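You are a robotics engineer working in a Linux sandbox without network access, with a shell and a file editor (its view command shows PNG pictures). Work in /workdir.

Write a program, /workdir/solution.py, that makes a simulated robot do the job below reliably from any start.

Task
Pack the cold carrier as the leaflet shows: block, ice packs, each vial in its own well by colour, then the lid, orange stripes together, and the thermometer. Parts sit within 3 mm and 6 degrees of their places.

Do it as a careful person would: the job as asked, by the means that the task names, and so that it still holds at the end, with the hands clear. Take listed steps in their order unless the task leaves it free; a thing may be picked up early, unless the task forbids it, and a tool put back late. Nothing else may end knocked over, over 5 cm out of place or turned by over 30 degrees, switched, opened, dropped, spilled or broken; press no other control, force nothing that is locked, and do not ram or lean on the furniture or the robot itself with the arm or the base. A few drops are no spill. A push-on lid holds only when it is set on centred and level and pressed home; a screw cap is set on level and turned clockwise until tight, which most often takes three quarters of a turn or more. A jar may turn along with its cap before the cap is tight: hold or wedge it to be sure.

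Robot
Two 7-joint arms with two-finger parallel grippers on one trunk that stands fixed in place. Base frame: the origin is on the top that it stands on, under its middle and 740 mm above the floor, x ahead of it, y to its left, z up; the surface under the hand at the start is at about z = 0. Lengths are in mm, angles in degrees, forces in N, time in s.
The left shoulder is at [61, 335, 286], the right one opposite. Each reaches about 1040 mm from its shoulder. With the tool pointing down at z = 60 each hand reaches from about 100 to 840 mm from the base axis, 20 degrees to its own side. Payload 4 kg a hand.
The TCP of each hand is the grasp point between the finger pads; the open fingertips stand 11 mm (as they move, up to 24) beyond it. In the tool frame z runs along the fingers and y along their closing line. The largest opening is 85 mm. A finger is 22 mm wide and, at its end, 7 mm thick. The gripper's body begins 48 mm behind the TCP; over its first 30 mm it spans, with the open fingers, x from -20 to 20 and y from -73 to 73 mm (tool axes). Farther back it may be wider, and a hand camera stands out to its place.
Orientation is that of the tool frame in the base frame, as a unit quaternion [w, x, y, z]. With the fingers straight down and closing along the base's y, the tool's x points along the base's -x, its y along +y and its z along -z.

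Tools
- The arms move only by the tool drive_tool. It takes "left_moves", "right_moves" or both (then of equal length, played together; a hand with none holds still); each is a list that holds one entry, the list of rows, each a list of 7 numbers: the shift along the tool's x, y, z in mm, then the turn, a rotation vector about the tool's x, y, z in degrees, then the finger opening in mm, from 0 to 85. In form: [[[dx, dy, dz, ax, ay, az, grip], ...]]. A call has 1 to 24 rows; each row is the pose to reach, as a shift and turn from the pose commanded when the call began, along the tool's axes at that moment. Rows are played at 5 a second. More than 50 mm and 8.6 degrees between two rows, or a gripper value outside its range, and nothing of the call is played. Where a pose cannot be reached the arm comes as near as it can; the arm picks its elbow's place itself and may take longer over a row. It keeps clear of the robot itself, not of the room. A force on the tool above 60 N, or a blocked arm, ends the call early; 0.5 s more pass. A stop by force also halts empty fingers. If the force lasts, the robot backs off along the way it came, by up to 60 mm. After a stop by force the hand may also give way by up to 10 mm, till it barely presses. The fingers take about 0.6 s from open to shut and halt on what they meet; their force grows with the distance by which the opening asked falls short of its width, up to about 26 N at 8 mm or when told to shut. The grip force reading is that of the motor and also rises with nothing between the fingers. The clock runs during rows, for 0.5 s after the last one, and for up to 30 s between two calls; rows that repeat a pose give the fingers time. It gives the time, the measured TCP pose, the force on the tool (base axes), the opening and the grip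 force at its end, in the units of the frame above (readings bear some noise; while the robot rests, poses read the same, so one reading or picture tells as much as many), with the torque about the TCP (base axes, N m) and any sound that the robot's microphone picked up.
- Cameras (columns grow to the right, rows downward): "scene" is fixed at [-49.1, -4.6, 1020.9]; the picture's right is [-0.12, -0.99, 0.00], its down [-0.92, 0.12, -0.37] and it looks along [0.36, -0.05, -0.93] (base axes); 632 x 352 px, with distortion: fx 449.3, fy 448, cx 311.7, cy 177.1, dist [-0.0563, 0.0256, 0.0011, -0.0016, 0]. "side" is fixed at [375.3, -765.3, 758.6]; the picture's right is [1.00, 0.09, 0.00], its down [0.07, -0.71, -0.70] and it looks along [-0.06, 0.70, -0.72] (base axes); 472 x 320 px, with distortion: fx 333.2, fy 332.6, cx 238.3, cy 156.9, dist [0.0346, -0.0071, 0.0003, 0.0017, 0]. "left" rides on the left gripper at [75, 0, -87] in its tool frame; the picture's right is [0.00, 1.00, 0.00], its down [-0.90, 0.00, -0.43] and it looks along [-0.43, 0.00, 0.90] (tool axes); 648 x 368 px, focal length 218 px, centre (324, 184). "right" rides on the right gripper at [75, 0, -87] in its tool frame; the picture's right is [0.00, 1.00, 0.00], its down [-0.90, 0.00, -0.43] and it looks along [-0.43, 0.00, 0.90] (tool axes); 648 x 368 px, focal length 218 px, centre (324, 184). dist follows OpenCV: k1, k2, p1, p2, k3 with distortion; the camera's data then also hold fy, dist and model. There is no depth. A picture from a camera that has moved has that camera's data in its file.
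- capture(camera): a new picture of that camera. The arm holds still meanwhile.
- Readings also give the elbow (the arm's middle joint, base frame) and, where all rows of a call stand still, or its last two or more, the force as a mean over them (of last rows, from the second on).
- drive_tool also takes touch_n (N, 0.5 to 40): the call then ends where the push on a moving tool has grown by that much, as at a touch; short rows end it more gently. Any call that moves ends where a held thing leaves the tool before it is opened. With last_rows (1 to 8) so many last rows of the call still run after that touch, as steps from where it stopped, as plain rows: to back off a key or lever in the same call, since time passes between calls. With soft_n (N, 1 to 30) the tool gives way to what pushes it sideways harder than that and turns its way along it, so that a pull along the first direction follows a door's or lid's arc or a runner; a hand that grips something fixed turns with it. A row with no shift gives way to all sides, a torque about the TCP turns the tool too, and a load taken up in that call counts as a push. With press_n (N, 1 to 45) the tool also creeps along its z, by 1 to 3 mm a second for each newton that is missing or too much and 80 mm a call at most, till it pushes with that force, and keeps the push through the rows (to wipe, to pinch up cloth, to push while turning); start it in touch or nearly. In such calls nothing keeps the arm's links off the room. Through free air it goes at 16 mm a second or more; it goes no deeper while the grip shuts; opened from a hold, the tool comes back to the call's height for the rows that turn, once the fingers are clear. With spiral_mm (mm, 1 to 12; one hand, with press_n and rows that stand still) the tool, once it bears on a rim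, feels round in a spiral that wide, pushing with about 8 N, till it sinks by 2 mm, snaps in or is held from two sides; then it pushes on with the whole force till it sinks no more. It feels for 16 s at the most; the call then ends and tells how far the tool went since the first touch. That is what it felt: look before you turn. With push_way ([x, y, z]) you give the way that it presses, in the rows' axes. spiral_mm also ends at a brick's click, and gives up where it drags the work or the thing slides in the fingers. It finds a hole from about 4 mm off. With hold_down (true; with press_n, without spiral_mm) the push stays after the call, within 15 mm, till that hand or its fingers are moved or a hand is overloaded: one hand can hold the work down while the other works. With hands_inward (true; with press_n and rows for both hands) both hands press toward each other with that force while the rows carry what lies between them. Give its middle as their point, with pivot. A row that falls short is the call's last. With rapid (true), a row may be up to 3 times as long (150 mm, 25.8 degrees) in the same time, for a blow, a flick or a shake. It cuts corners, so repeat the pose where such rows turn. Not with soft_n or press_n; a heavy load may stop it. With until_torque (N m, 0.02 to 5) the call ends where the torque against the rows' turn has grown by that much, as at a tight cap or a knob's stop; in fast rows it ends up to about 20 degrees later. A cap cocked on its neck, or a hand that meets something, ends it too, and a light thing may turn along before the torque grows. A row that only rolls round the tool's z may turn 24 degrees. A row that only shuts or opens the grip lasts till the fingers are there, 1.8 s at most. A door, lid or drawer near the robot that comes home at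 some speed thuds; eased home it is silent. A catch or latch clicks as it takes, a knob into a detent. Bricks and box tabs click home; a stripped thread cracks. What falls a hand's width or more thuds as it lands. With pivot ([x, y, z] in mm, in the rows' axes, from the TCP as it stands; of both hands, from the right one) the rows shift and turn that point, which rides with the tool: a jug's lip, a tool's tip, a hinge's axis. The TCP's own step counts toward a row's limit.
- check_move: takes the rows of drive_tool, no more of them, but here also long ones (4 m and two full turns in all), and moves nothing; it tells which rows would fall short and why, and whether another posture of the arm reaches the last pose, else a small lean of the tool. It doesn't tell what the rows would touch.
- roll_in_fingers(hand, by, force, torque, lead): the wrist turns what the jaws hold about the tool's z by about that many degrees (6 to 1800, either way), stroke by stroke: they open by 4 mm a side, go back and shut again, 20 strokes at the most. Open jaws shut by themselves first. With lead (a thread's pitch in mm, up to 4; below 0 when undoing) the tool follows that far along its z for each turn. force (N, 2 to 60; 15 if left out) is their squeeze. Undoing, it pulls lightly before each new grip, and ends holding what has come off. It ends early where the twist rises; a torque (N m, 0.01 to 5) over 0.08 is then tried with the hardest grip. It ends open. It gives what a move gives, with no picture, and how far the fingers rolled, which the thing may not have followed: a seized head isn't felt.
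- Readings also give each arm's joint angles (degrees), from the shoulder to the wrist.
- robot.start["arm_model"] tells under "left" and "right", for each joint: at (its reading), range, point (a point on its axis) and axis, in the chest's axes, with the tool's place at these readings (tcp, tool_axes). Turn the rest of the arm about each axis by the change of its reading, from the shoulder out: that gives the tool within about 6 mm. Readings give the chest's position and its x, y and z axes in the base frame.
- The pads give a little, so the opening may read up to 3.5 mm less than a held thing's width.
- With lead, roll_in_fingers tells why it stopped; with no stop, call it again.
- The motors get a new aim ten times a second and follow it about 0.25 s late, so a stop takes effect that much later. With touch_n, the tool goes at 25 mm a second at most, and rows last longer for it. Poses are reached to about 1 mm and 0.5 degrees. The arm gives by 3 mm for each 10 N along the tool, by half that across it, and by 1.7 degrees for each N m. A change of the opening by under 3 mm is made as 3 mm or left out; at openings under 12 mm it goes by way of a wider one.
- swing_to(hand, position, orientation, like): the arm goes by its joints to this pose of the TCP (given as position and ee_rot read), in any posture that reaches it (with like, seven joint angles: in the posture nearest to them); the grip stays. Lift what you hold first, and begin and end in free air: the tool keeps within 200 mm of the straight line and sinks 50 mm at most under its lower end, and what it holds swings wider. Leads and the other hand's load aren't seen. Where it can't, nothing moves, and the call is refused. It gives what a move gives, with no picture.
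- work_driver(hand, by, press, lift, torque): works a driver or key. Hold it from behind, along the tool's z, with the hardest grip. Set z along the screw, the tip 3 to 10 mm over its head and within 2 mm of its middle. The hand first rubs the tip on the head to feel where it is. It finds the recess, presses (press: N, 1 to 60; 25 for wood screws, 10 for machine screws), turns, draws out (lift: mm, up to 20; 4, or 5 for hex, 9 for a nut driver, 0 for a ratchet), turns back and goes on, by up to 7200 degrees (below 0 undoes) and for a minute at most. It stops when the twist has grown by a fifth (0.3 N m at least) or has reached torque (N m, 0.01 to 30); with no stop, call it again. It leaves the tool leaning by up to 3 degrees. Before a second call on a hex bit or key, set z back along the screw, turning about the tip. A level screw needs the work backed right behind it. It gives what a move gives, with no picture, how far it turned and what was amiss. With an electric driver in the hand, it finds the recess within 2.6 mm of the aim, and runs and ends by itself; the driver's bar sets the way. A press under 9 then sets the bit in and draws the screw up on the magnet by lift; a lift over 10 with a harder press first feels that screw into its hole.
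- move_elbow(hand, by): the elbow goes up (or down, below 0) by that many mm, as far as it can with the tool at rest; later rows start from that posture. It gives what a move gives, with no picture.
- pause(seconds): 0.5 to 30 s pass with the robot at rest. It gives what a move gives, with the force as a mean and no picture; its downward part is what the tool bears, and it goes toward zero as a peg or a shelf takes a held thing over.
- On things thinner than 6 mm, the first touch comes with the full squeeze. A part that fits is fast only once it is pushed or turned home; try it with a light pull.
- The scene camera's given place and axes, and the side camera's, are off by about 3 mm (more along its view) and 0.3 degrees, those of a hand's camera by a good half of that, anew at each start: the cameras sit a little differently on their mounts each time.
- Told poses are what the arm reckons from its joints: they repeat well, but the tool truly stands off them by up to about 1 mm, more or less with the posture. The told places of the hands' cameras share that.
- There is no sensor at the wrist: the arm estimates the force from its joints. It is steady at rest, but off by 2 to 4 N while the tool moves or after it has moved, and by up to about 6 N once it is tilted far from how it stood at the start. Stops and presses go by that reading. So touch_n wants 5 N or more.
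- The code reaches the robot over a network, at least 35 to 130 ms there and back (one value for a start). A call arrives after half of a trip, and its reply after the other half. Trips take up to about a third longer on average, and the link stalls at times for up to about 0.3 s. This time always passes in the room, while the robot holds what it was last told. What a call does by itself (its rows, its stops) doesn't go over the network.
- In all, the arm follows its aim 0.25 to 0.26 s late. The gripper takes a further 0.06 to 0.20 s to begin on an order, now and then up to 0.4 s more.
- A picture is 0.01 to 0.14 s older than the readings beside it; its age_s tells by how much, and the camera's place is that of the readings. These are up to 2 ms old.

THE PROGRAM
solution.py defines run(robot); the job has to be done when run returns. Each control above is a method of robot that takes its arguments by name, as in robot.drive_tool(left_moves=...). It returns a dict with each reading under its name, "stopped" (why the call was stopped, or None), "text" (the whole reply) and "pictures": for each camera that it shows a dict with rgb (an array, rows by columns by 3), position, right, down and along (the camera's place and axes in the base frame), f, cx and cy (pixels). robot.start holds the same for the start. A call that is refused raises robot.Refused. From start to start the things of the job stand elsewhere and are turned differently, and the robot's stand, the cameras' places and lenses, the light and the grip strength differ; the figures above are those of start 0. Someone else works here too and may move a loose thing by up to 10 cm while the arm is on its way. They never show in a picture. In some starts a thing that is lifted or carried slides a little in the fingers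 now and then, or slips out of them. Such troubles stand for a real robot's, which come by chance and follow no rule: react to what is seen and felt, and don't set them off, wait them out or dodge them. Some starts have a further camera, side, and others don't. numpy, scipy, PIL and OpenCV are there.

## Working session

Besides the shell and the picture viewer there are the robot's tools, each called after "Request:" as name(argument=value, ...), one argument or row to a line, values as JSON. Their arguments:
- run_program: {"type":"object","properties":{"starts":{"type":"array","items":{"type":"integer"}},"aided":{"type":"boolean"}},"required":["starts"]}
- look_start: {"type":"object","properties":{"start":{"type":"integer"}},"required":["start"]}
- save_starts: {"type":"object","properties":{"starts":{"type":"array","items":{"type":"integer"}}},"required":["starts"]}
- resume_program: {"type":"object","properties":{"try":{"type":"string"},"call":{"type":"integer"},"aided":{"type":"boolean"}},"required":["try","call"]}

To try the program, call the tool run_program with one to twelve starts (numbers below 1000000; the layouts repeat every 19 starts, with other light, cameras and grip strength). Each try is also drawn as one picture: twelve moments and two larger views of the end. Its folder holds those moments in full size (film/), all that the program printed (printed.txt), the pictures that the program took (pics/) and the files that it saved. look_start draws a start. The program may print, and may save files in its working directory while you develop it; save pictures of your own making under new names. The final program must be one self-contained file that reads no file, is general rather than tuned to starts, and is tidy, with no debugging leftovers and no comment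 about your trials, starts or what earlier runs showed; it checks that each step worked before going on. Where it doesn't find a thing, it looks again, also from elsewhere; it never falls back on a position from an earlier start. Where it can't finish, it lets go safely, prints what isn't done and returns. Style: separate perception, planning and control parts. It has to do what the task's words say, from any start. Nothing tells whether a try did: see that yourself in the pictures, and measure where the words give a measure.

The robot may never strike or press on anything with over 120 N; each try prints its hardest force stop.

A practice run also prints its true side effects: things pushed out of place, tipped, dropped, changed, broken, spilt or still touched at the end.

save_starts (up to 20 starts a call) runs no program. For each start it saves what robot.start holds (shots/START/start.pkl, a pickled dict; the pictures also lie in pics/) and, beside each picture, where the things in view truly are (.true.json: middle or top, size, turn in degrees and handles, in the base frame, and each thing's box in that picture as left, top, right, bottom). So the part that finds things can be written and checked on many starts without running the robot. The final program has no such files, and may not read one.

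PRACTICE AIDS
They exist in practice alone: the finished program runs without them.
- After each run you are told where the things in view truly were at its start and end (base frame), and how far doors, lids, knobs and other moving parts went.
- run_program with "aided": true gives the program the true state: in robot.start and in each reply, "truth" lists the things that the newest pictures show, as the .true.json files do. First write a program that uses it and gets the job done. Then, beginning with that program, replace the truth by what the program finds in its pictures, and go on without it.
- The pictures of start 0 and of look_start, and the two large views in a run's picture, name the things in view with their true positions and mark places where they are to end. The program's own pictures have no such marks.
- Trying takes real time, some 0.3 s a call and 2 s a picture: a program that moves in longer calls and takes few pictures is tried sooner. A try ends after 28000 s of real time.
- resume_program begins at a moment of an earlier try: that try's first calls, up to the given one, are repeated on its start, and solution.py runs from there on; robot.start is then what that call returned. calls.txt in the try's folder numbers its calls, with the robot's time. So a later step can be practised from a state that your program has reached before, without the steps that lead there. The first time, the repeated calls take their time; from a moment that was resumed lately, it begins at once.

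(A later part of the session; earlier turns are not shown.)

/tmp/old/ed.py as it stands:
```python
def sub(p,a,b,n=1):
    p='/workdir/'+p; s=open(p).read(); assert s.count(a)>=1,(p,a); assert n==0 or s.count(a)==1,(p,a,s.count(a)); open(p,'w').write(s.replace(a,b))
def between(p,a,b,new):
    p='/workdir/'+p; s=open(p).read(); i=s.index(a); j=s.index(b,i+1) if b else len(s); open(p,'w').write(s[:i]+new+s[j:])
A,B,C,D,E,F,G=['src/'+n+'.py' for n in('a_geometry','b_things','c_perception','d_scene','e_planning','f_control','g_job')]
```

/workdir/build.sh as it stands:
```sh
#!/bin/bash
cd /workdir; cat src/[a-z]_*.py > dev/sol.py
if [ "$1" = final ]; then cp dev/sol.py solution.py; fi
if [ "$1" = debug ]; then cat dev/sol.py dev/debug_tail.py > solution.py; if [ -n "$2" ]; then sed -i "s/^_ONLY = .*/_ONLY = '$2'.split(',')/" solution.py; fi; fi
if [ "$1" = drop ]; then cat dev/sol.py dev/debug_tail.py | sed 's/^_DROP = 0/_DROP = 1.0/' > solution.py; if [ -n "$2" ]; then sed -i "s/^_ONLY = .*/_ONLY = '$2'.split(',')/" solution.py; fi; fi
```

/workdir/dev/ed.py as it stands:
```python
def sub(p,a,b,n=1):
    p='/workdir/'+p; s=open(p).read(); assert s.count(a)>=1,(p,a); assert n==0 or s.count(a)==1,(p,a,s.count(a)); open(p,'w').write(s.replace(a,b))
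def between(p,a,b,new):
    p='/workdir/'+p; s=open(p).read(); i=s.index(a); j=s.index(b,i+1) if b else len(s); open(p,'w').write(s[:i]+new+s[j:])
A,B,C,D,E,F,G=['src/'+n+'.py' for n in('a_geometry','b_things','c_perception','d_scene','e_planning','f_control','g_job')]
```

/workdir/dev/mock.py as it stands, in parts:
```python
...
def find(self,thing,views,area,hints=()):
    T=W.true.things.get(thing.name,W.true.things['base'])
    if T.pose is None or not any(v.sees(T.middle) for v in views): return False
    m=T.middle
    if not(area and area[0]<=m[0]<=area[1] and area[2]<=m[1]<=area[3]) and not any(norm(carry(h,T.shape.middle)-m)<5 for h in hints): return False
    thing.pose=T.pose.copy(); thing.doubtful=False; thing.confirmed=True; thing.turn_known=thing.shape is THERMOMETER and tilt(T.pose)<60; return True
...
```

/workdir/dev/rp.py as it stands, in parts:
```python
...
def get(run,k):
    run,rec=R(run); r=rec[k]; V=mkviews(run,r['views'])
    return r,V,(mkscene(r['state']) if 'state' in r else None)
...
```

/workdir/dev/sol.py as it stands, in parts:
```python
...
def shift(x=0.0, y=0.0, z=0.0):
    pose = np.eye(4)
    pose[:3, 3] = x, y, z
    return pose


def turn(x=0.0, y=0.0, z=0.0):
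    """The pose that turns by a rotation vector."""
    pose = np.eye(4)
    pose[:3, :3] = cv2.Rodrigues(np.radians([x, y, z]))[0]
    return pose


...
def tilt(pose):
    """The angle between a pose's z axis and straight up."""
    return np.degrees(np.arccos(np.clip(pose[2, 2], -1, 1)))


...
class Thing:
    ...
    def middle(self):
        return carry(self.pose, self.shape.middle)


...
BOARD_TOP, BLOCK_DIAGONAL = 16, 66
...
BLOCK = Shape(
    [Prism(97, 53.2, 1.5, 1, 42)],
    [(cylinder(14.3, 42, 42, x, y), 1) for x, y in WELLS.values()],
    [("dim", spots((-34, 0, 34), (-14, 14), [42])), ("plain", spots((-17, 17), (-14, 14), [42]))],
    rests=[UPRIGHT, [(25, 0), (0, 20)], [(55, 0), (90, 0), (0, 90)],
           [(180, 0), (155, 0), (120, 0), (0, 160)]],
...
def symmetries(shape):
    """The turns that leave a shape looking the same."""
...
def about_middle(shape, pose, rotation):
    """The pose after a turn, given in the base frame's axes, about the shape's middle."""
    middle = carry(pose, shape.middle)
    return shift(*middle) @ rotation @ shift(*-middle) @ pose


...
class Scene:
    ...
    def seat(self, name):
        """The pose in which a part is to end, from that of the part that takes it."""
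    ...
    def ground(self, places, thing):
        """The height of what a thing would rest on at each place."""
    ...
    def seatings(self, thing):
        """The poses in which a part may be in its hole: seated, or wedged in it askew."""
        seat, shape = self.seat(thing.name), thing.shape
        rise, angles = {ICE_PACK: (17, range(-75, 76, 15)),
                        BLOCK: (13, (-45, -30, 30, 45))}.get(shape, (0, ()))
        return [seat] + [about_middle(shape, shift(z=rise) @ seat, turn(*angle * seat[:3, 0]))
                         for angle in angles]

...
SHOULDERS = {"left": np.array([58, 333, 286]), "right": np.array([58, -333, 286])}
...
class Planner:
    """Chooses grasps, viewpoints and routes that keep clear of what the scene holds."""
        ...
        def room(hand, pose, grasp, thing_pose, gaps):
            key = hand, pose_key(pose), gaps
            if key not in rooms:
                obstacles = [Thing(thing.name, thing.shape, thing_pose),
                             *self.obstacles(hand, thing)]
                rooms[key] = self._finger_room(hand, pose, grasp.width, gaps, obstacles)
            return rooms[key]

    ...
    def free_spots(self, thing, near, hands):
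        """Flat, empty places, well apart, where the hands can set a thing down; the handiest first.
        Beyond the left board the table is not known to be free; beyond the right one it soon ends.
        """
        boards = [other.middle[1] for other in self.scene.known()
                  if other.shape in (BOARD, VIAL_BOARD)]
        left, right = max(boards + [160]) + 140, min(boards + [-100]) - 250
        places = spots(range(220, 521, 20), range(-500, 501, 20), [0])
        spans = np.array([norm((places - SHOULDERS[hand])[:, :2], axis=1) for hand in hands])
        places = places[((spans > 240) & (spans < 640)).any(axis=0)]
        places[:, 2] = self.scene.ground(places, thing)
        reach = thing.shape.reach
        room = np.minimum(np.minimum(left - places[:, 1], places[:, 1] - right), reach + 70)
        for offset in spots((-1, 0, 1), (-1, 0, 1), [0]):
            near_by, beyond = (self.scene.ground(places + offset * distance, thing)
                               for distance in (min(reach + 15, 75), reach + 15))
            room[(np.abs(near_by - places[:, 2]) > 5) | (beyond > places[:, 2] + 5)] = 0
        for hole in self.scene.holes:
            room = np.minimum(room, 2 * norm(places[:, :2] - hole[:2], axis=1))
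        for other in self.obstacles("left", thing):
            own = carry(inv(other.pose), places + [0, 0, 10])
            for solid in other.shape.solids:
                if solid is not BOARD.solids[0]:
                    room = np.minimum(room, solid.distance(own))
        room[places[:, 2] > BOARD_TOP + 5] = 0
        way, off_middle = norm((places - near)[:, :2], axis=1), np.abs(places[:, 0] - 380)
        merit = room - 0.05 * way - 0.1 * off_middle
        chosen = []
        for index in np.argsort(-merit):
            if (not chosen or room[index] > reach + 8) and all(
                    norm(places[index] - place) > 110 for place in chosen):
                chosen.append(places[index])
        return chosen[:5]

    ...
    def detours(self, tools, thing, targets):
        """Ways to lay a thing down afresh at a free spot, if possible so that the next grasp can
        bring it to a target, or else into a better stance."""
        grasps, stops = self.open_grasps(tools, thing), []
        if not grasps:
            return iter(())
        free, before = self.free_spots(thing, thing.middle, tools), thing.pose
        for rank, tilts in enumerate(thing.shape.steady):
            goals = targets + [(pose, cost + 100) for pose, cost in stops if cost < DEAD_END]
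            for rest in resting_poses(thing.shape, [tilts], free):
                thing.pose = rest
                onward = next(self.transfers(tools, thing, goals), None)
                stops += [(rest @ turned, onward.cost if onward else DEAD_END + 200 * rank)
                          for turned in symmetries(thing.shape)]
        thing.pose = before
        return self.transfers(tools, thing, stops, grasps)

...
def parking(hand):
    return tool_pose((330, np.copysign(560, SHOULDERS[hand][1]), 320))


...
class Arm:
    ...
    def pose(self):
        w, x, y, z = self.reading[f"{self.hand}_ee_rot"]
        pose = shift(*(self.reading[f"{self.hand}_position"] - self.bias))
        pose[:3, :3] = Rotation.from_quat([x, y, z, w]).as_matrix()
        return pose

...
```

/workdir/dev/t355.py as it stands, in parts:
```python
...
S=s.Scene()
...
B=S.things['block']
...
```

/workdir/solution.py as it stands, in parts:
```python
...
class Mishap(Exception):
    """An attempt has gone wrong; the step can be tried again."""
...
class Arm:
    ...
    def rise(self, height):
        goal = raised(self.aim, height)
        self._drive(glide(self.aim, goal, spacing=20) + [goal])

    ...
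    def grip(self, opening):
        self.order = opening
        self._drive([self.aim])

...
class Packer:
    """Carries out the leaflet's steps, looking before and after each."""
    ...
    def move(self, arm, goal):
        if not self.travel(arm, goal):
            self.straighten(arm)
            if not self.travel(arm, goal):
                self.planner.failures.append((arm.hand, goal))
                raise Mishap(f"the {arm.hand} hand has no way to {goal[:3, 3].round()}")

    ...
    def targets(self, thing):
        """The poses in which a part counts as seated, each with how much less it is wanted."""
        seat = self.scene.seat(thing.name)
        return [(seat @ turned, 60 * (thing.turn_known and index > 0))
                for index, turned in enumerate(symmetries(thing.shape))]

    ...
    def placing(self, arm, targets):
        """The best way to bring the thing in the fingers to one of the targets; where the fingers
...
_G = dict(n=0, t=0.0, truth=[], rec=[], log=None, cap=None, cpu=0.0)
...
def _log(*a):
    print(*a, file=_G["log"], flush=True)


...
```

Request:
resume_program(
  try="056_start355068",
  call=107,
  aided=true,
)

```text
start 355068: the program ran to its end; ended at 381 s after 146 calls; force stops 0; side effects: none; picture: runs/058_start355068/film.png
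truly, at the start (base frame, mm): cold carrier base middle [359.0, -86.0, 26.0], turned -2.0 degrees; cold block middle [462.0, -268.0, 37.0], turned -90.0 degrees; cold carrier lid middle [447.0, 208.0, 63.0], turned -90.0 degrees; frozen vial middle [362.0, -233.0, 29.0], turned -90.0 degrees; frozen vial middle [362.0, -308.0, 29.0], turned -90.0 degrees; frozen vial middle [362.0, -383.0, 29.0], turned -90.0 degrees; frozen vial middle [297.0, -233.0, 29.0], turned -90.0 degrees; frozen vial middle [297.0, -308.0, 29.0], turned -90.0 degrees; frozen vial middle [362.0, -467.0, 25.0], turned 2.0 degrees; ice pack middle [307.0, 258.0, 37.0], turned -90.0 degrees; ice pack middle [307.0, 158.0, 37.0], turned -90.0 degrees; dial thermometer middle [462.0, -383.0, 28.0], turned -90.0 degrees; cold carrier leaflet middle [643.0, -63.0, 133.0], turned -89.0 degrees; ice pack board middle [387.0, 208.0, 8.0], turned -90.0 degrees; vial board middle [387.0, -308.0, 19.0], turned -90.0 degrees
truly, at the end (base frame, mm): cold carrier base middle [359.0, -86.0, 26.0], turned -2.0 degrees; cold block middle [360.0, -87.0, 45.0], turned -2.0 degrees; cold carrier lid middle [447.0, 208.0, 63.0], turned -90.0 degrees; frozen vial middle [362.0, -233.0, 29.0], turned -90.0 degrees; frozen vial middle [362.0, -308.0, 29.0], turned -90.0 degrees; frozen vial middle [362.0, -383.0, 29.0], turned -90.0 degrees; frozen vial middle [297.0, -233.0, 29.0], turned -90.0 degrees; frozen vial middle [297.0, -308.0, 29.0], turned -90.0 degrees; frozen vial middle [362.0, -467.0, 25.0], turned 2.0 degrees; ice pack middle [307.0, 258.0, 37.0], turned -90.0 degrees; ice pack middle [307.0, 158.0, 37.0], turned -90.0 degrees; dial thermometer middle [462.0, -383.0, 28.0], turned -90.0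 degrees; teal t-shirt middle [404.0, 480.0, 49.0], its own corners (two of the hem, then the upper outer ends) [[413.0, 387.0, 10.0], [385.0, 490.0, 7.0], [534.0, 399.0, 17.0], [344.0, 412.0, 6.0]], the middle of its top edge [436.0, 589.0, 10.0], 12% lying open; laundry basket middle [427.0, 488.0, 43.0], turned 0.0 degrees; vial board middle [387.0, -308.0, 19.0], turned -90.0 degrees
Trying again: the fingers didn't close on the block.
The carrier is packed.
calls 146 time 381.4 cpu 64
```

```bash
cd /workdir; cp bak/final_4.py solution.py; grep -v "^  #" runs/058_start355068/log.txt | cut -c1-200 | tail -50; grep -n -A14 "== squeeze\|== pick" runs/058_start355068/log.txt | cut -c1-190 | grep -v find | head -90
```

```text
find[1] leaflet ok 0.63/0.38 hint 0.00 [664.4,-62.3,110.2 t60.1 y-89.3]  0.9s
find[2] lid ok 0.72/0.20 hint 0.00 [447.1,208.9,63.0 t0.1 y-90.0] err(0.1,0.9,-0.0) true t0 y-90.0  2.2s
find[3] first board ok 0.70/0.69 hint 0.00 [386.8,-307.6,7.5 t0.1 y-90.0]  2.6s
find[4] second board ok 0.69/0.31 hint 0.00 [386.8,208.5,7.7 t0.1 y-90.0]  2.2s
find[5] basket ok 0.77/0.48 hint 0.00 [426.6,487.8,45.6 t0.2 y-180.0]  1.2s
find[6] block ok 0.67/0.29 hint 0.00 [359.7,-81.9,58.5 t42.4 y-2.1] err(-0.3,0.1,0.5) true t45 y-2.0  4.7s
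find[7] first ice pack ok 0.69/0.66 hint 0.00 [307.0,258.6,38.1 t0.1 y-90.0] err(0.0,0.6,1.1) true t0 y-90.0  3.4s
find[8] second ice pack ok 0.66/0.04 hint 0.00 [306.8,158.8,37.8 t0.5 y90.0] err(-0.2,0.8,0.8) true t0 y-90.0  3.6s
find[9] green vial ok 0.63/0.00 hint 0.00 [362.2,-382.8,29.0 t0.0 y2.5] err(0.2,0.2,0.0) true t0 y-90.0  0.8s
find[10] red vial ok 0.58/0.04 hint 0.00 [296.9,-232.8,29.0 t0.0 y0.3] err(-0.1,0.2,0.0) true t0 y-90.0  0.9s
find[11] yellow vial ok 0.59/0.02 hint 0.00 [362.6,-466.9,25.8 t0.0 y-0.6] err(0.6,0.1,0.8) true t0 y2.0  0.7s
find[12] black vial ok 0.60/0.12 hint 0.00 [361.9,-232.8,29.1 t0.0 y7.9] err(-0.1,0.2,0.1) true t0 y-90.0  3.8s
find[13] blue vial ok 0.63/0.09 hint 0.00 [362.0,-307.8,29.0 t0.0 y6.0] err(-0.0,0.2,0.0) true t0 y-90.0  3.5s
find[14] thermometer ok 0.66/0.22 hint 0.00 [462.5,-383.0,27.7 t0.0 y0.5] err(0.5,0.0,-0.3) true t0 y-90.0  4.1s
find[15] white vial ok 0.56/0.20 hint 0.00 [297.2,-307.8,29.0 t0.0 y-8.8] err(0.2,0.2,0.0) true t0 y-90.0  5.6s
== carry_out block
== inspect right block 
find[16] block ok 0.68/0.27 hint 0.68 [361.0,-82.3,60.5 t45.4 y-2.1] err(1.0,-0.3,2.5) true t45 y-2.0  1.0s
== squeeze right block c2 pick(361.0,-82.3,70.1 l0 y178) place(361.0,-82.3,70.1 l0 y178) o80/80
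== verify right block
find[17] base ok 0.68/0.41 hint 0.68 [359.3,-86.2,26.6 t0.2 y-2.1] err(0.3,0.8,0.6) true t0 y-2.0  0.5s
find[18] block NOT FOUND 0.19/0.00 hint 0.19 [360.6,-81.0,57.1 t132.6 y-2.6] err(0.6,-1.0,6.1) true t90 y-2.0  0.1s
find[19] block ok 0.45/0.36 hint 0.19 [357.9,-84.6,45.8 t180.0 y-1.8] err(-2.1,-4.6,-5.2) true t90 y-2.0  0.9s
== carry_out block
== inspect right block 
find[20] block ok 0.45/0.40 hint 0.45 [355.8,-82.0,52.2 t171.7 y-1.7] err(-4.2,-2.0,1.2) true t90 y-2.0  0.9s
== pick right block c745 pick(354.6,-86.4,83.7 l8 y178) place(440.0,-260.0,67.6 l0 y135) o76/68
!! MISHAP the fingers didn't close on the block
== recover 
== carry_out block
== inspect left block 
find[21] block ok 0.71/0.62 hint 0.36 [359.4,-84.5,50.8 t90.0 y-1.4] err(-0.6,-1.5,-0.2) true t90 y-2.0  2.0s
== pick left block c535 pick(350.0,-83.8,76.2 l45 y-1) place(354.6,-80.5,110.2 l45 y180) o64/56
== set_down left c535 pick(350.0,-83.8,76.2 l45 y-1) place(354.6,-80.5,110.2 l45 y180) o64/56
== let_go left 
== carry_out block
== inspect right block 
find[22] block ok 0.74/0.51 hint 0.15 [377.4,-104.1,72.5 t26.1 y87.9] err(0.4,0.9,2.5) true t26 y88.0  1.3s
== inspect left block 
find[23] block ok 0.61/0.36 hint 0.61 [377.0,-105.1,71.3 t26.2 y87.7] err(-0.0,-0.1,1.3) true t26 y88.0  0.9s
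== pick left block c58 pick(377.2,-93.9,99.8 l16 y88) place(361.8,-86.2,76.3 l10 y178) o76/68
== insert left block
load[24] kept 0.50 slid 0.59 foot moved [0.6 0.  0.4] turn [-0.   0.3  0. ] [358.9,-86.6,98.2 t0.5 y-2.2] err(-0.1,-0.6,0.2) true t1 y-2.0 0.1s
find[25] base ok 0.58/0.33 hint 0.58 [358.9,-86.8,25.0 t0.1 y-2.1] err(-0.1,-0.8,-1.0) true t0 y-2.0  0.8s
   place (356.8,-86.7,75.4 l10 y-2)
== let_go left 
== verify left block
find[26] base ok 0.54/0.35 hint 0.54 [359.0,-86.9,25.4 t0.1 y-2.1] err(-0.0,-0.9,-0.6) true t0 y-2.0  0.5s
find[27] block ok 0.64/0.00 hint 0.64 [359.6,-88.1,45.2 t2.6 y-1.9] err(-0.4,-1.1,0.2) true t0 y-2.0  0.1s
== leave 
41:== squeeze right block c2 pick(361.0,-82.3,70.1 l0 y178) place(361.0,-82.3,70.1 l0 y178) o80/80
42-  #56 233s r n5 (361.1,-82.5,94.8 l0 y178) g80 w80.0 F[0, -1, -1] j[18, 32, -30, 114, 24, 40, -65] 
43-  #57 235s r n6 (361.5,-82.7,81.7 l0 y178) g80 w80.0 F[0, -1, 0] j[19, 34, -29, 114, 26, 38, -66] {'touch_n': 9}
44-  #58 237s r n5 (360.9,-81.9,69.5 l0 y178) g80 w80.0 F[-1, -2, 0] j[20, 35, -27, 115, 27, 36, -67] {'touch_n': 9}
45-  #59 239s r n1 (361.7,-80.2,74.1 l1 y178) g0 w42.0 F[0, -1, 0] j[19, 35, -28, 115, 26, 36, -66]  STOP row 1 (right hand): the held thing left the tool
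46-  #60 240s r n1 (361.8,-80.2,74.1 l1 y178) g80 w80.9 F[-1, -2, 0] j[19, 35, -28, 115, 26, 36, -66] 
47-  #61 242s r n4 (361.8,-80.1,124.3 l1 y178) g80 w80.9 F[0, -1, -1] j[16, 29, -32, 112, 21, 44, -62] 
48-== verify right block
49-  #63 243s r n4 (361.6,-80.8,143.9 l1 y178) g60 w59.5 F[1, 0, -1] j[15, 27, -33, 111, 19, 47, -60] 
50-  #66 245s r n3 (358.4,-151.3,144.0 l1 y178) g60 w59.5 F[0, -2, 0] j[4, 22, -34, 118, 17, 44, -50] 
54-== carry_out block
55-== inspect right block 
--
60:== pick right block c745 pick(354.6,-86.4,83.7 l8 y178) place(440.0,-260.0,67.6 l0 y135) o76/68
61-  #76 263s r n23 (355.6,-86.3,147.3 l7 y-161) g76 w76.8 F[0, -1, -1] j[4, 25, -42, 117, 20, 39, -38] 
62-  #77 265s r n6 (354.4,-86.4,108.8 l8 y178) g76 w76.8 F[0, -2, 0] j[12, 27, -32, 121, 19, 30, -57] 
63-  #78 267s r n6 (354.9,-87.1,95.0 l8 y178) g76 w76.8 F[0, -1, 1] j[13, 29, -30, 122, 20, 28, -58] {'touch_n': 9}
64-  #79 269s r n5 (354.9,-86.1,83.0 l8 y178) g76 w76.8 F[0, -1, 1] j[14, 30, -29, 122, 21, 25, -59] {'touch_n': 9}
65-  #80 270s r n1 (355.1,-85.4,84.2 l9 y178) g0 w43.2 F[0, 1, 3] j[14, 30, -29, 122, 21, 25, -58] 
66-  #81 272s r n1 (354.8,-86.2,83.0 l9 y178) g76 w76.0 F[-1, -2, 0] j[14, 30, -29, 122, 21, 25, -58] 
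67-!! MISHAP the fingers didn't close on the block
68-== recover 
69-  #82 273s r n4 (354.5,-86.6,143.0 l9 y178) g76 w76.0 F[0, -1, -1] j[7, 24, -37, 118, 15, 36, -54] 
70-== carry_out block
71-  #84 279s r n18 (329.6,-559.8,321.2 l0 y-180) g76 w76.0 F[0, 0, -1] j[-46, 7, -6, 97, 1, 77, 40] 
72-== inspect left block 
73-  #86 284s l n20 (353.9,-25.6,152.8 l8 y178) g76 w76.4 F[1, 1, -1] j[27, 42, -47, 90, 37, 70, -82] 
74-  #89 285s l n3 (352.6,-95.4,152.9 l8 y178) g76 w76.4 F[0, -2, 1] j[36, 48, -45, 77, 38, 76, -83] 
--
76:== pick left block c535 pick(350.0,-83.8,76.2 l45 y-1) place(354.6,-80.5,110.2 l45 y180) o64/56
77-  #92 294s l n23 (350.9,-85.4,152.5 l35 y46) g64 w64.4 F[-1, -1, -1] j[40, 47, -56, 104, 78, 77, 10] 
78-  #93 297s l n10 (349.5,-83.4,116.7 l45 y-2) g64 w64.4 F[0, 0, 0] j[47, 52, -51, 111, 91, 82, 34] 
79-  #94 300s l n11 (350.4,-83.6,88.7 l45 y-1) g64 w64.4 F[-1, 0, 0] j[48, 56, -49, 112, 94, 81, 31] {'touch_n': 9}
80-  #95 301s l n6 (350.1,-82.7,77.6 l45 y-1) g64 w64.4 F[-1, 1, 0] j[49, 57, -48, 112, 95, 81, 29] {'touch_n': 9}
81-  #96 303s l n1 (350.1,-83.1,77.3 l45 y-1) g0 w42.0 F[-1, 1, 0] j[49, 57, -48, 112, 94, 81, 29] 
82-== set_down left c535 pick(350.0,-83.8,76.2 l45 y-1) place(354.6,-80.5,110.2 l45 y180) o64/56
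83-  #98 308s l n23 (353.3,-80.6,185.0 l45 y127) g0 w42.0 F[-1, -1, -6] j[48, 41, -48, 108, 81, 77, -93] 
84-  #99 311s l n10 (354.8,-79.4,140.6 l45 y-180) g0 w42.0 F[0, -1, -5] j[51, 45, -43, 110, 84, 74, -142] 
85-  #100 314s l n23 (354.8,-80.0,110.6 l45 y180) g0 w42.0 F[-1, 0, -4] j[53, 49, -40, 111, 87, 74, -146] {'touch_n': 6} STOP row 12 (left hand): touch
86-== let_go left 
87-  #101 315s l n1 (354.5,-81.1,110.9 l45 y-180) g56 w56.4 F[-2, -3, 0] j[52, 48, -41, 111, 87, 73, -147] 
88-  #102 316s l n4 (355.1,-80.8,160.4 l45 y-180) g56 w56.0 F[-2, -3, 0] j[51, 42, -43, 110, 82, 74, -139] 
89-== carry_out block
90-  #104 324s l n21 (328.5,562.3,320.3 l0 y-180) g56 w55.6 F[0, -2, 0] j[-4, 7, 42, 98, -5, 77, 48] 
--
100:== pick left block c58 pick(377.2,-93.9,99.8 l16 y88) place(361.8,-86.2,76.3 l10 y178) o76/68
101-  #120 345s l n4 (377.0,-92.9,125.0 l16 y88) g76 w76.8 F[-1, 0, -1] j[41, 34, -8, 99, -11, 36, 53] 
102-  #121 347s l n6 (377.1,-93.0,112.2 l16 y88) g76 w76.8 F[-1, 0, -2] j[40, 35, -9, 100, -11, 34, 54] {'touch_n': 9}
103-  #122 348s l n5 (377.3,-93.0,100.1 l16 y88) g76 w76.8 F[0, 1, -1] j[41, 37, -9, 100, -11, 32, 54] {'touch_n': 9}
104-  #123 350s l n1 (377.4,-93.0,100.3 l16 y88) g0 w54.0 F[0, 1, -1] j[41, 37, -9, 100, -11, 32, 54] 
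105-== insert left block
106-  #125 355s l n22 (360.8,22.4,129.8 l10 y-2) g0 w54.0 F[0, 0, -6] j[37, 27, -19, 112, 26, 39, 108] 
107-  #128 358s l n10 (353.0,-193.6,129.9 l10 y-2) g0 w54.0 F[0, 1, -6] j[56, 46, -17, 73, 25, 60, 102] 
108-  #131 360s l n4 (357.2,-86.0,130.1 l10 y-2) g0 w54.0 F[0, 1, -5] j[47, 36, -19, 94, 26, 49, 103] 
109-load[24] kept 0.50 slid 0.59 foot moved [0.6 0.  0.4] turn [-0.   0.3  0. ] [358.9,-86.6,98.2 t0.5 y-2.2] err(-0.1,-0.6,0.2) true t1 y-2.0 0.1s
111-   place (356.8,-86.7,75.4 l10 y-2)
112-  #133 363s l n6 (357.5,-85.5,116.7 l10 y-2) g0 w54.0 F[1, 0, -6] j[48, 37, -18, 95, 27, 47, 102] {'touch_n': 7}
113-  #134 364s l n4 (357.1,-86.0,107.8 l10 y-2) g0 w54.0 F[0, 0, -6] j[48, 38, -18, 96, 28, 46, 101] {'touch_n': 7}
114-  #135 367s l n18 (357.5,-87.0,77.1 l10 y-2) g0 w54.0 F[1, 0, -6] j[49, 40, -16, 98, 30, 41, 99] {'touch_n': 7} STOP row 13 (left hand): touch
```

View /workdir/runs/058_start355068/film.png

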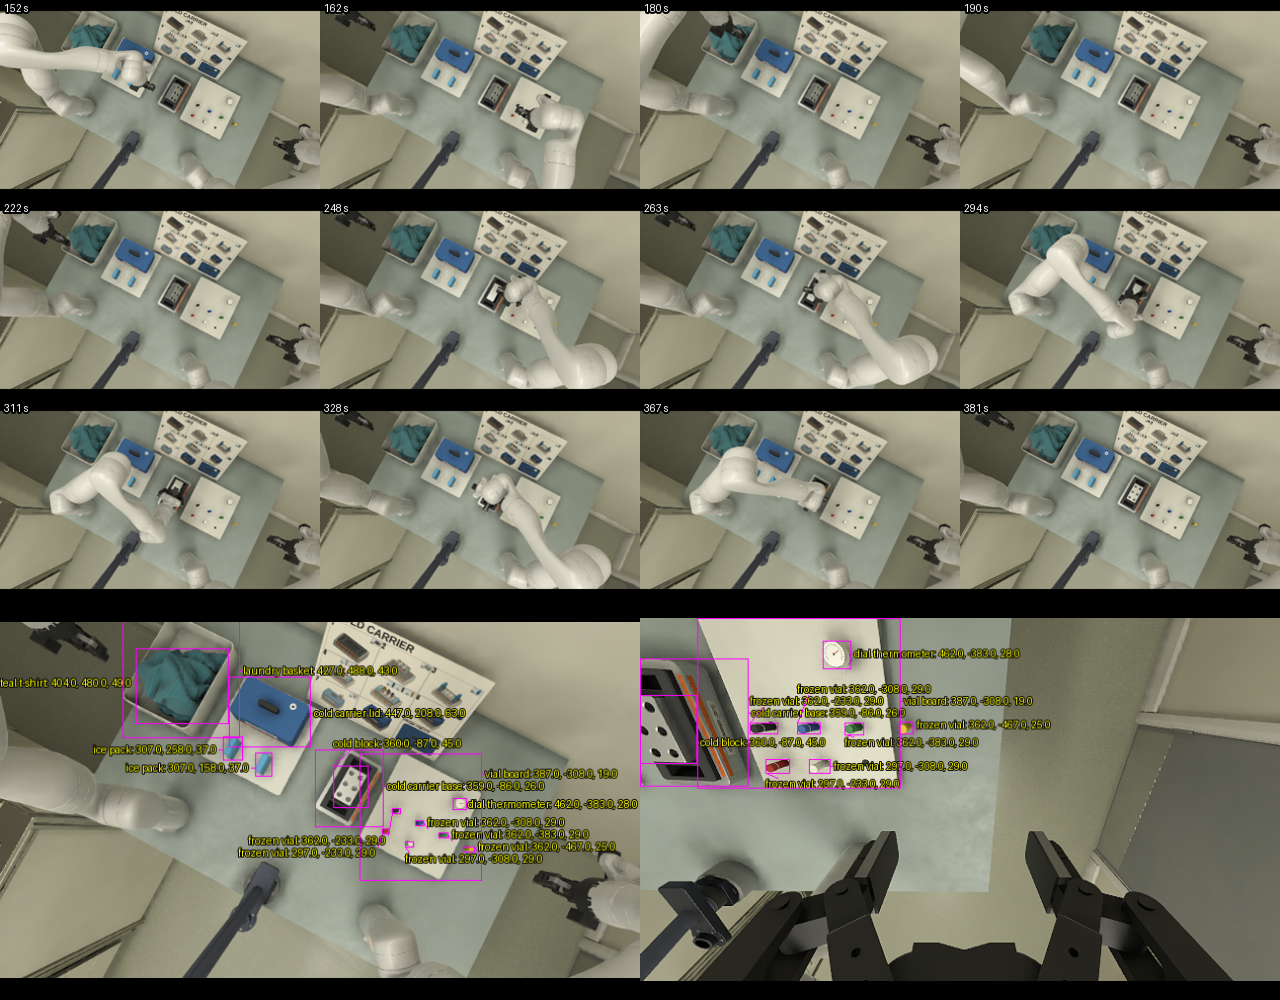

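```bash
cd /workdir/dev; export OMP_NUM_THREADS=1 OPENBLAS_NUM_THREADS=1; cat > t355c.py <<'E'
from t355 import *
P=s.Planner(S)
B.pose=s.about_middle(s.BLOCK,s.shift(z=6)@S.seat('block'),s.turn(*90*S.seat('block')[:3,0]))
for hands in (['left'],['right'],['left','right']):
    print(hands,[p.round().tolist() for p in P.free_spots(B,B.middle,hands)])
    tools={h:s.parking(h) for h in hands}
    T=[(S.seat('block')@t,0) for t in s.symmetries(s.BLOCK)]
    t=time.process_time(); d=next(P.detours(tools,B,T),None)
    print(None if d is None else (d.hand,round(d.cost),d.place[:3,3].round()),time.process_time()-t)
print(s.BLOCK.reach)
E
python3 t355c.py; cat rp.py | head -60
```

```text
['left'] [[380.0, -80.0, 52.0]]
('left', 532, array([355., -80., 110.])) 1.355270318
['right'] [[440.0, -260.0, 15.0]]
('right', 529, array([ 458., -278.,   73.])) 0.969566441
['left', 'right'] [[440.0, -260.0, 15.0]]
('left', 519, array([ 415., -260.,   73.])) 1.6066778399999997
56.3534062856896
import sys; sys.path.insert(0,'/workdir/dev')
import pickle, json, glob, os, time
from sol import *
import sol
from tv import draw, crop
_C={}
import patch
def picture(run,cap):
    n,h=cap; d='/workdir/runs/%s/'%run
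    if ('p',run) not in _C:
        L=[l for l in open(d+'calls.txt') if l[:1].isdigit()]; ref=[int(l.split()[0][1:]) for l in open(d+'log.txt') if 'REFUSED' in l]
        N=int(open(d+'printed.txt').read().split('calls ')[-1].split()[0]); mine=[i for i in range(1,N+1) if i not in ref]
        caps=[i for i,l in zip(mine[::-1],L[::-1]) if 'capture' in l][::-1]
        fs=sorted((f[:-4] for f in glob.glob(d+'pics/*.png') if not os.path.basename(f).startswith('000')),key=lambda f:int(os.path.basename(f).split('_')[0]))
        _C['p',run]=dict(zip(caps[-len(fs):],fs))
    f=_C['p',run][n]
    p=json.load(open(f+'.json')); p['rgb']=cv2.imread(f+'.png')[:,:,::-1].copy(); return p
def shape_of(name): return Scene().things[name].shape
def mkviews(run,descs):
    out=[]
    for d in descs:
        v=View(picture(run,d['cap']),d['camera'],d['opening']); v.distance=d['distance']; v.cap=d['cap']
        if d['load']: v=v.past(Thing(d['load'][0],shape_of(d['load'][0]),d['load'][1]))
        out.append(v)
    return out
def mkscene(state):
    S=Scene()
    for n,(p,vb,tk,db,rf) in state.items():
        t=S.things[n]; t.pose,t.turn_known,t.doubtful,t.refuted=p,tk,db,list(rf)
        if vb: t.shape=VIAL_BOARD
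    return S
def R(run):
    run=os.path.basename(glob.glob('/workdir/runs/%s*'%run)[0])
    if run not in _C: _C[run]=pickle.load(open('/workdir/runs/%s/rec.pkl'%run,'rb'))
    return run,_C[run]
def get(run,k):
    run,rec=R(run); r=rec[k]; V=mkviews(run,r['views'])
    return r,V,(mkscene(r['state']) if 'state' in r else None)
def tile(ims,cols):
    h=max(i.shape[0] for i in ims); w=max(i.shape[1] for i in ims); rows=-(-len(ims)//cols)
    out=np.zeros((rows*h,cols*w,3),'u1')
    for k,i in enumerate(ims): out[k//cols*h:k//cols*h+i.shape[0],k%cols*w:k%cols*w+i.shape[1]]=i
    return out
if __name__=='__main__':
    # rp.py run k k k : redo finds/loads and draw
    ims=[]
    for k in map(int,sys.argv[2:]):
        r,V,S=get(sys.argv[1],k)
        if r['kind']=='find':
            th=S.things[r['name']]; ok=S.find(th,V,r['area'],r['hints']); sc,p=max(S.rated,key=lambda q:q[0]); T=Thing(th.name,th.shape,p); O=S.known(th)
            print(k,r['name'],ok,round(sc,2),np.round(judge(th.shape,p,V,O),2),np.round(judge(th.shape,p,[v.without(O) for v in V],O),2))
        else:
            T=Thing(r['name'],shape_of(r['name']),r['pose']); p=measure_load(T,V,r['opening'],-r['tool'][2,:3]); O=[]
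            print(k,r['name'],p is not None)
            if p is not None: T.pose=p
        for v in V[-4:]:
            if v.shows(T.middle).any() or r['kind']=='load': ims.append(crop(v,T,O,330))
    cv2.imwrite('/workdir/view/rp.png',tile(ims,4))
```

```bash
cd /workdir/dev; export OMP_NUM_THREADS=1 OPENBLAS_NUM_THREADS=1; cat > e1.py <<'E'
from ed import *
sub(E,'''        places[:, 2] = self.scene.ground(places, thing)
        reach = thing.shape.reach
''','''        places[:, 2] = self.scene.ground(places, thing)
        places, reach = places[places[:, 2] < BOARD_TOP + 5], thing.shape.reach
''')
sub(E,'''        room[places[:, 2] > BOARD_TOP + 5] = 0
''','')
sub(E,'''self.free_spots(thing, thing.middle, tools), thing.pose''','''self.free_spots(thing, thing.middle, SHOULDERS), thing.pose''')
sub(D,'''BLOCK: (13, (-45, -30, 30, 45))}''','''BLOCK: (12, (-90, -45, -30, 30, 45, 90))}''')
E
python3 e1.py; cd ..; ./build.sh; cd dev; python3 t355c.py; cat patch.py; cat > t1.py <<'E'
from rp import *
for k in (19,20,21,22):
  for lp in (None,np.array([360,-100,100.])):
    r,V,S=get('058',k); th=S.things['block']; th.last_place=lp
    t=time.process_time(); ok=S.find(th,V,r['area'],r['hints'])
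    print(k,ok,th.middle.round(1),round(tilt(th.pose)),th.pose[:3,2].round(2),th.doubtful,[(round(float(a),2),round(tilt(p))) for a,p in sorted(S.rated,key=lambda q:-q[0])[:5]],round(time.process_time()-t,1))
E
python3 t1.py; sed -n 1,200p mock.py
```

```text
['left'] [[380.0, -20.0, 0.0]]
('left', 583, array([ 415., -260.,   73.])) 1.200888919
['right'] [[440.0, -260.0, 15.0]]
('right', 529, array([ 458., -278.,   73.])) 0.9622798410000002
['left', 'right'] [[440.0, -260.0, 15.0]]
('left', 519, array([ 415., -260.,   73.])) 1.4946711439999998
56.3534062856896
import sol
_find,_rate=sol.Scene.find,sol.Scene.rate
def find(self,*a,**k):
    self.rated=[]; return _find(self,*a,**k)
def rate(self,*a,**k):
    r=_rate(self,*a,**k); self.__dict__.setdefault('rated',[]).append(r); return r
sol.Scene.find,sol.Scene.rate=find,rate
19 True [361.8 -79.8  64.4] 46 [-0.02 -0.72  0.69] True [(0.36, 46), (0.3, 180), (0.29, 180), (0.29, 145), (0.29, 152)] 3.8
19 True [361.8 -79.8  64.4] 46 [-0.02 -0.72  0.69] True [(0.36, 46), (0.3, 180), (0.29, 180), (0.29, 145), (0.29, 152)] 3.7
20 True [ 348.8 -163.7   21.5] 180 [ 0. -0. -1.] True [(0.42, 180), (0.42, 153), (0.39, 151), (0.39, 180), (0.36, 153)] 3.9
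20 True [ 348.8 -163.7   21.5] 180 [ 0. -0. -1.] True [(0.42, 180), (0.42, 153), (0.39, 151), (0.39, 180), (0.36, 153)] 3.7
21 False [355.8 -82.   52.2] 172 [ 0.04  0.14 -0.99] False [(0.25, 159), (0.24, 180), (0.24, 111), (0.23, 161), (0.23, 180)] 3.7
21 False [355.8 -82.   52.2] 172 [ 0.04  0.14 -0.99] False [(0.25, 159), (0.24, 180), (0.24, 111), (0.23, 161), (0.23, 180)] 3.6
22 True [ 448.5 -103.4   72.1] 25 [0.01 0.43 0.9 ] True [(0.34, 25), (0.32, 90), (0.31, 154), (0.3, 172), (0.28, 180)] 4.0
22 True [ 448.5 -103.4   72.1] 25 [0.01 0.43 0.9 ] True [(0.34, 25), (0.32, 90), (0.31, 154), (0.3, 172), (0.28, 180)] 4.3
"""Kinematic dry run of the real Packer with perfect perception. mock.py [-v] [-d SEED..] starts"""
import sys; sys.path.insert(0,'/workdir/dev')
import pickle, time, sol
from sol import *
from p1 import load_scene, desc
VERB=False
class W: pass
class FakeView:
    def __init__(s,camera): s.camera=camera; s.eye=camera[:3,3]
    def from_tool(s,t): return s
    def past(s,l): return s
    def sees(s,p):
        c=carry(inv(s.camera),p); return c[2]>20 and abs(c[0]/c[2])<1.4 and -0.8<c[1]/c[2]<0.6 and c[2]<520
def say(*a):
    if VERB: print('   ',*a)
def note(*a): W.notes.append(' '.join(map(str,a))); say('NOTE',*a)
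def rest_z(name,pose):
    T=W.true.things[name]; skin=carry(pose,T.shape.skin); keep=T.pose; T.pose=None
    g=W.true.ground(skin,T); T.pose=keep
    return (skin[:,2]-g).min()
class MockArm(Arm):
    def __init__(s,robot,hand):
        s.hand=hand; s.aim=s._pose=tool_pose((440,np.sign(SHOULDERS[hand][1])*330,310),0 if False else 100); s.order=85; s._w=85; s.load=None; s.span=0; s.lens=np.eye(4); s.reading={'stopped':None}; s.held=None
    pose=property(lambda s:s._pose); width=property(lambda s:s._w); flipped=False
    def can_follow(s,path): return can_pass(s.hand,[s.aim]+path)
    def swing(s,pose): s.aim=s._pose=pose; W.swings+=1
    def _drive(s,poses,**o):
        W.calls+=1; W.rows+=len(poses); assert len(poses)<=24,len(poses)
        for a,b in zip([s.aim]+poses,poses):
            d,an=apart(a,b); assert d<50 and an<8.6,(d,an)
        if not can_pass(s.hand,[s.aim]+poses): note('unreachable',desc(poses[-1]))
        s.reading={'stopped':None}; end=poses[-1]
        if s.held and 'touch_n' in o:
            n,rel=s.held; p=end@rel; seat=W.true.seat(n); T=W.true.things[n]
            m=carry(p,T.shape.middle); ms=carry(seat,T.shape.middle)
            gap=m[2]-ms[2] if norm((m-ms)[:2])<3 else rest_z(n,p)
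            if gap<0: end=raised(end,-gap); s.reading={'stopped':'touch'}; poses=[q for q in poses if q[2,3]>end[2,3]]+[end]
        obs=[t for t in W.true.known() if not(s.held and t.name==s.held[0])]
        g=clearance(poses,max(s._w,10),obs+[STAND])
        if g<-2.0: note('hand hits %.1f'%g,desc(end))
        s._pose=s.aim=end
        if s.held and s.order>0:
            n,rel=s.held; s.held=None; W.true.things[n].pose=end@rel
        if not s.held:
            s._w=min(s.order,85)
            if s.order==0:
                n,tr=W.tr; t=W.true.things[n]
                if t.pose is not None and norm(t.middle-carry(end@inv(tr.grasp.approach),t.shape.middle))<3: s.held=(n,inv(tr.grasp.pose)); s._w=tr.grasp.width
                if s.held: W.true.things[s.held[0]].pose=None; W.since=0; W.last=end[:3,3]
        elif W.drop(s): s.held=None; s._w=0
        if s.load and abs(s.width-s.span)>5: raise Mishap('the %s has slipped'%s.load.name)
        return not s.reading['stopped']
    def take_picture(s): W.pics+=1; return None,s._pose@CAMERA_MOUNT,s._pose
    def look(s): W.pics+=1; return FakeView(s._pose@CAMERA_MOUNT),s._pose
def find(self,thing,views,area,hints=()):
    T=W.true.things.get(thing.name,W.true.things['base'])
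    if T.pose is None or not any(v.sees(T.middle) for v in views): return False
    m=T.middle
    if not(area and area[0]<=m[0]<=area[1] and area[2]<=m[1]<=area[3]) and not any(norm(carry(h,T.shape.middle)-m)<5 for h in hints): return False
    thing.pose=T.pose.copy(); thing.doubtful=False; thing.confirmed=True; thing.turn_known=thing.shape is THERMOMETER and tilt(T.pose)<60; return True
Scene.find=find; Scene.review=lambda *a:None; Scene.refine_block=lambda *a:None
sol.measure_load=lambda load,*a:load.pose; sol.read_dial=lambda *a:None; sol.Arm=MockArm
def survey(self):
    for h in SURVEY:
        a=self.use(h); self.straighten(a)
        for p in SURVEY[h]: self.move(a,tool_pose((*p,300)))
    for n,t in W.true.things.items():
        if t.pose is None: continue
        s=self.scene.things[n]; s.pose=t.pose.copy(); s.shape=t.shape; s.turn_known=False
    self.scene.holes=list(W.true.holes)
Packer.first_survey=survey
_pick=Packer.pick
def pick(self,arm,thing,tr):
    W.tr=thing.name,tr
    if tr.cost>60: W.odd.append('%s %s c%d %s>%s'%(thing.name,arm.hand[0],tr.cost,desc(tr.pick),desc(tr.place)))
    say('pick',thing.name,arm.hand,'c%d'%tr.cost,desc(tr.pick),desc(tr.place)); _pick(self,arm,thing,tr)
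Packer.pick=pick
def random_pose(name,near,rng,reach,tilts=None):
    T=W.true.things[name]; keep=T.pose; T.pose=None
    for _ in range(300):
        xy=near[:2]+rng.uniform(-reach,reach,2)
        if norm(xy-near[:2])>reach or xy[0]<90: continue
        if tilts is None: p=shift(*(xy-near[:2]),0)@keep
        else: p=shift(*xy,0)@turn(z=rng.uniform(0,360))@stances(T.shape,[tilts[rng.integers(len(tilts))]],50)[0]
        p=raised(p,-rest_z(name,p)); skin=carry(p,T.shape.skin); g=W.true.ground(skin,T)
        if np.ptp(g)>0 or g.max()>20: continue
        gap=min(min(so.distance(carry(inv(o.pose),skin)).min() for so in o.shape.solids if so is not BOARD.solids[0]) for o in W.true.known()+[STAND] if o.shape is not BOARD)
        if gap>2: T.pose=keep; return p
    T.pose=keep; return None
FALL={BLOCK:[(0,0),(0,0),(90,0),(180,0)],ICE_PACK:[(0,90),(0,90),(90,0)],LID:[(0,0)],THERMOMETER:[(90,0),(180,0)]}
def trial(s,seed):
    W.true=load_scene(s); W.notes=[]; W.odd=[]; W.calls=W.rows=W.pics=W.swings=0; W.since=0
    rng=np.random.default_rng(seed*100+s); victims=list(rng.choice(list(STEPS),2,replace=False)) if seed else []
    def drop(a):
        W.since+=1; n=a.held[0]
        if n in victims and W.since>=1 and a._pose[2,3]>120:
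            T=W.true.things[n]; p=random_pose(n,a._pose[:3,3]*[1,1,0]+(a._pose[:3,3]-W.last)*-(1 if rng.uniform()<.7 else rng.uniform(0,1)),rng,80,FALL.get(T.shape,[(90,0)]))
            if p is not None:
                victims.remove(n); T.pose=p; W.odd.append('DROP %s at %s t%d'%(n,T.middle.round(),tilt(p))); say(W.odd[-1]); return True
        W.last=a._pose[:3,3]
    W.drop=drop; W.last=np.zeros(3)
    P=Packer(None); out=[]; sol.print=lambda *a:(out.append(a[0]),say(a[0])); t=time.time()
    try: P.pack(); res='ok'
    except (Mishap,Unfinished) as e: res='**FAIL %s'%e
    P.leave()
    if res=='ok' and not all(W.true.is_seated(n) for n in STEPS): res='**NOT SEATED'
    print(s,s%19,'seed',seed,res,'calls',W.calls,'rows',W.rows,'pics',W.pics,'swings',W.swings-2,'%.0fs'%(time.time()-t))
    for l in ([o for o in W.odd if 'DROP' in o][-1:]+W.odd[-2:] if res!='ok' else [])+[o for o in out if 'slipped' not in o][:2]+W.notes[:1]: print('      ',l)
    sys.stdout.flush()
if __name__=='__main__':
    a=sys.argv[1:]; VERB='-v' in a; a=[x for x in a if x!='-v']
    for seed in eval(a[0]):
        for s in eval(a[1]): trial(s,seed)
```

```bash
cd /workdir; ls runs/058_start355068/pics | grep png | tr '\n' ' '; echo; grep -c capture runs/058_start355068/calls.txt; head -3 runs/058_start355068/calls.txt; wc -l runs/058_start355068/calls.txt; sed -n 105,125p runs/058_start355068/calls.txt
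```

```text
127_left.png 136_right.png 139_right.png 142_right.png 145_right.png 148_right.png 152_right.png 161_left.png 164_left.png 167_left.png 170_left.png 174_left.png 177_left.png 183_right.png 186_right.png 197_right.png 200_right.png 205_right.png 208_right.png 223_left.png 226_left.png 246_right.png 249_right.png 254_left.png 257_left.png 266_left.png 269_left.png 272_left.png 281_left.png 284_left.png 
54
1 0.1 s check_move
2 5.3 s drive_tool
3 6.7 s drive_tool
253 runs/058_start355068/calls.txt
105 151.0 s check_move
106 152.4 s drive_tool
107 152.5 s capture
108 152.6 s check_move
109 156.6 s drive_tool
110 156.7 s check_move
111 159.1 s drive_tool
112 160.0 s swing_to
113 160.1 s check_move
114 162.1 s drive_tool
115 162.2 s capture
116 162.3 s check_move
117 164.5 s drive_tool
118 164.6 s capture
119 164.7 s check_move
120 166.5 s drive_tool
121 166.6 s capture
122 166.7 s check_move
123 168.5 s drive_tool
124 168.6 s capture
125 168.7 s check_move
```

```bash
cd /workdir/dev; export OMP_NUM_THREADS=1 OPENBLAS_NUM_THREADS=1; sed -i 's/dict(zip(caps\[-len(fs):\],fs))/dict(zip(caps[::-1],fs[::-1]))/' rp.py; (python3 t1.py &  timeout 170 python3 mock.py "[1]" "range(59,78)" > /tmp/mock1.txt; wait); cat /tmp/mock1.txt
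```

```text
19 True [357.9 -84.6  45.8] 180 [ 0. -0. -1.] False [(0.45, 180), (0.36, 154), (0.23, 180), (0.22, 180), (0.22, 180)] 1.2
19 True [359.3 -80.   51. ] 90 [ 0.04  1.   -0.  ] False [(0.72, 90), (0.72, 90), (0.64, 90), (0.45, 180), (0.36, 154)] 2.5
20 True [355.8 -82.   52.2] 172 [ 0.04  0.14 -0.99] False [(0.45, 172), (0.4, 180), (0.36, 180), (0.28, 146), (0.26, 90)] 1.2
20 True [359.2 -80.1  50.9] 90 [-0.03 -1.   -0.  ] False [(0.52, 90), (0.46, 168), (0.45, 172), (0.44, 164), (0.42, 90)] 3.4
21 True [359.4 -84.5  50.8] 90 [-0.02 -1.   -0.  ] False [(0.71, 90), (0.44, 180), (0.39, 90), (0.36, 171), (0.26, 160)] 1.3
21 True [359.4 -84.5  50.8] 90 [-0.02 -1.   -0.  ] False [(0.71, 90), (0.44, 180), (0.39, 90), (0.36, 171), (0.26, 160)] 1.2
22 True [ 380.6 -101.1   66.7] 14 [-0.13  0.2   0.97] False [(0.51, 14), (0.48, 8), (0.39, 5), (0.29, 146), (0.26, 90)] 1.0
22 True [ 377.4 -104.1   72.5] 26 [-0.01  0.44  0.9 ] False [(0.74, 26), (0.74, 26), (0.51, 14), (0.48, 8), (0.47, 17)] 1.5
59 2 seed 1 ok calls 265 rows 1893 pics 107 swings 0 47s
60 3 seed 1 ok calls 290 rows 2110 pics 111 swings 0 34s
61 4 seed 1 ok calls 251 rows 1777 pics 103 swings 0 43s
```

```bash
cd /workdir; cat > dev/over_tail.py <<'E'


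_insert = Packer.insert


def _over(self, arm, thing):
    if thing.name == 'block' and not _G.get('over'):
        _G['over'] = True
        rng = np.random.default_rng()
        place = self.placing(arm, self.targets(thing)).place
        seat = self.scene.seat('block')
        wedge = rng.uniform() < 0.65
        own = [rng.uniform(-2, 2) if wedge else rng.uniform(-40, 40), rng.choice([-1, 1]) * rng.uniform(5, 24) if wedge else rng.uniform(-20, 20), 28 + 22 + rng.uniform(0, 25)]
        yaw = rng.uniform(-1, 1) if wedge else rng.uniform(-12, 12)
        goal = shift(*seat[:3, :3] @ own) @ place @ turn(z=yaw)
        self.move(arm, goal)
        _log('## FORCED DROP', np.round(own), round(yaw))
        load, arm.load = arm.load, None
        arm.grip(80); arm.rise(30); arm.grip(0)
        arm.load = load
        raise Mishap("the block has slipped")
    return _insert(self, arm, thing)


Packer.insert = _over
E
./build.sh debug block; cat dev/over_tail.py >> solution.py; python3 -c "import solution"
```

```text
(no output)
```

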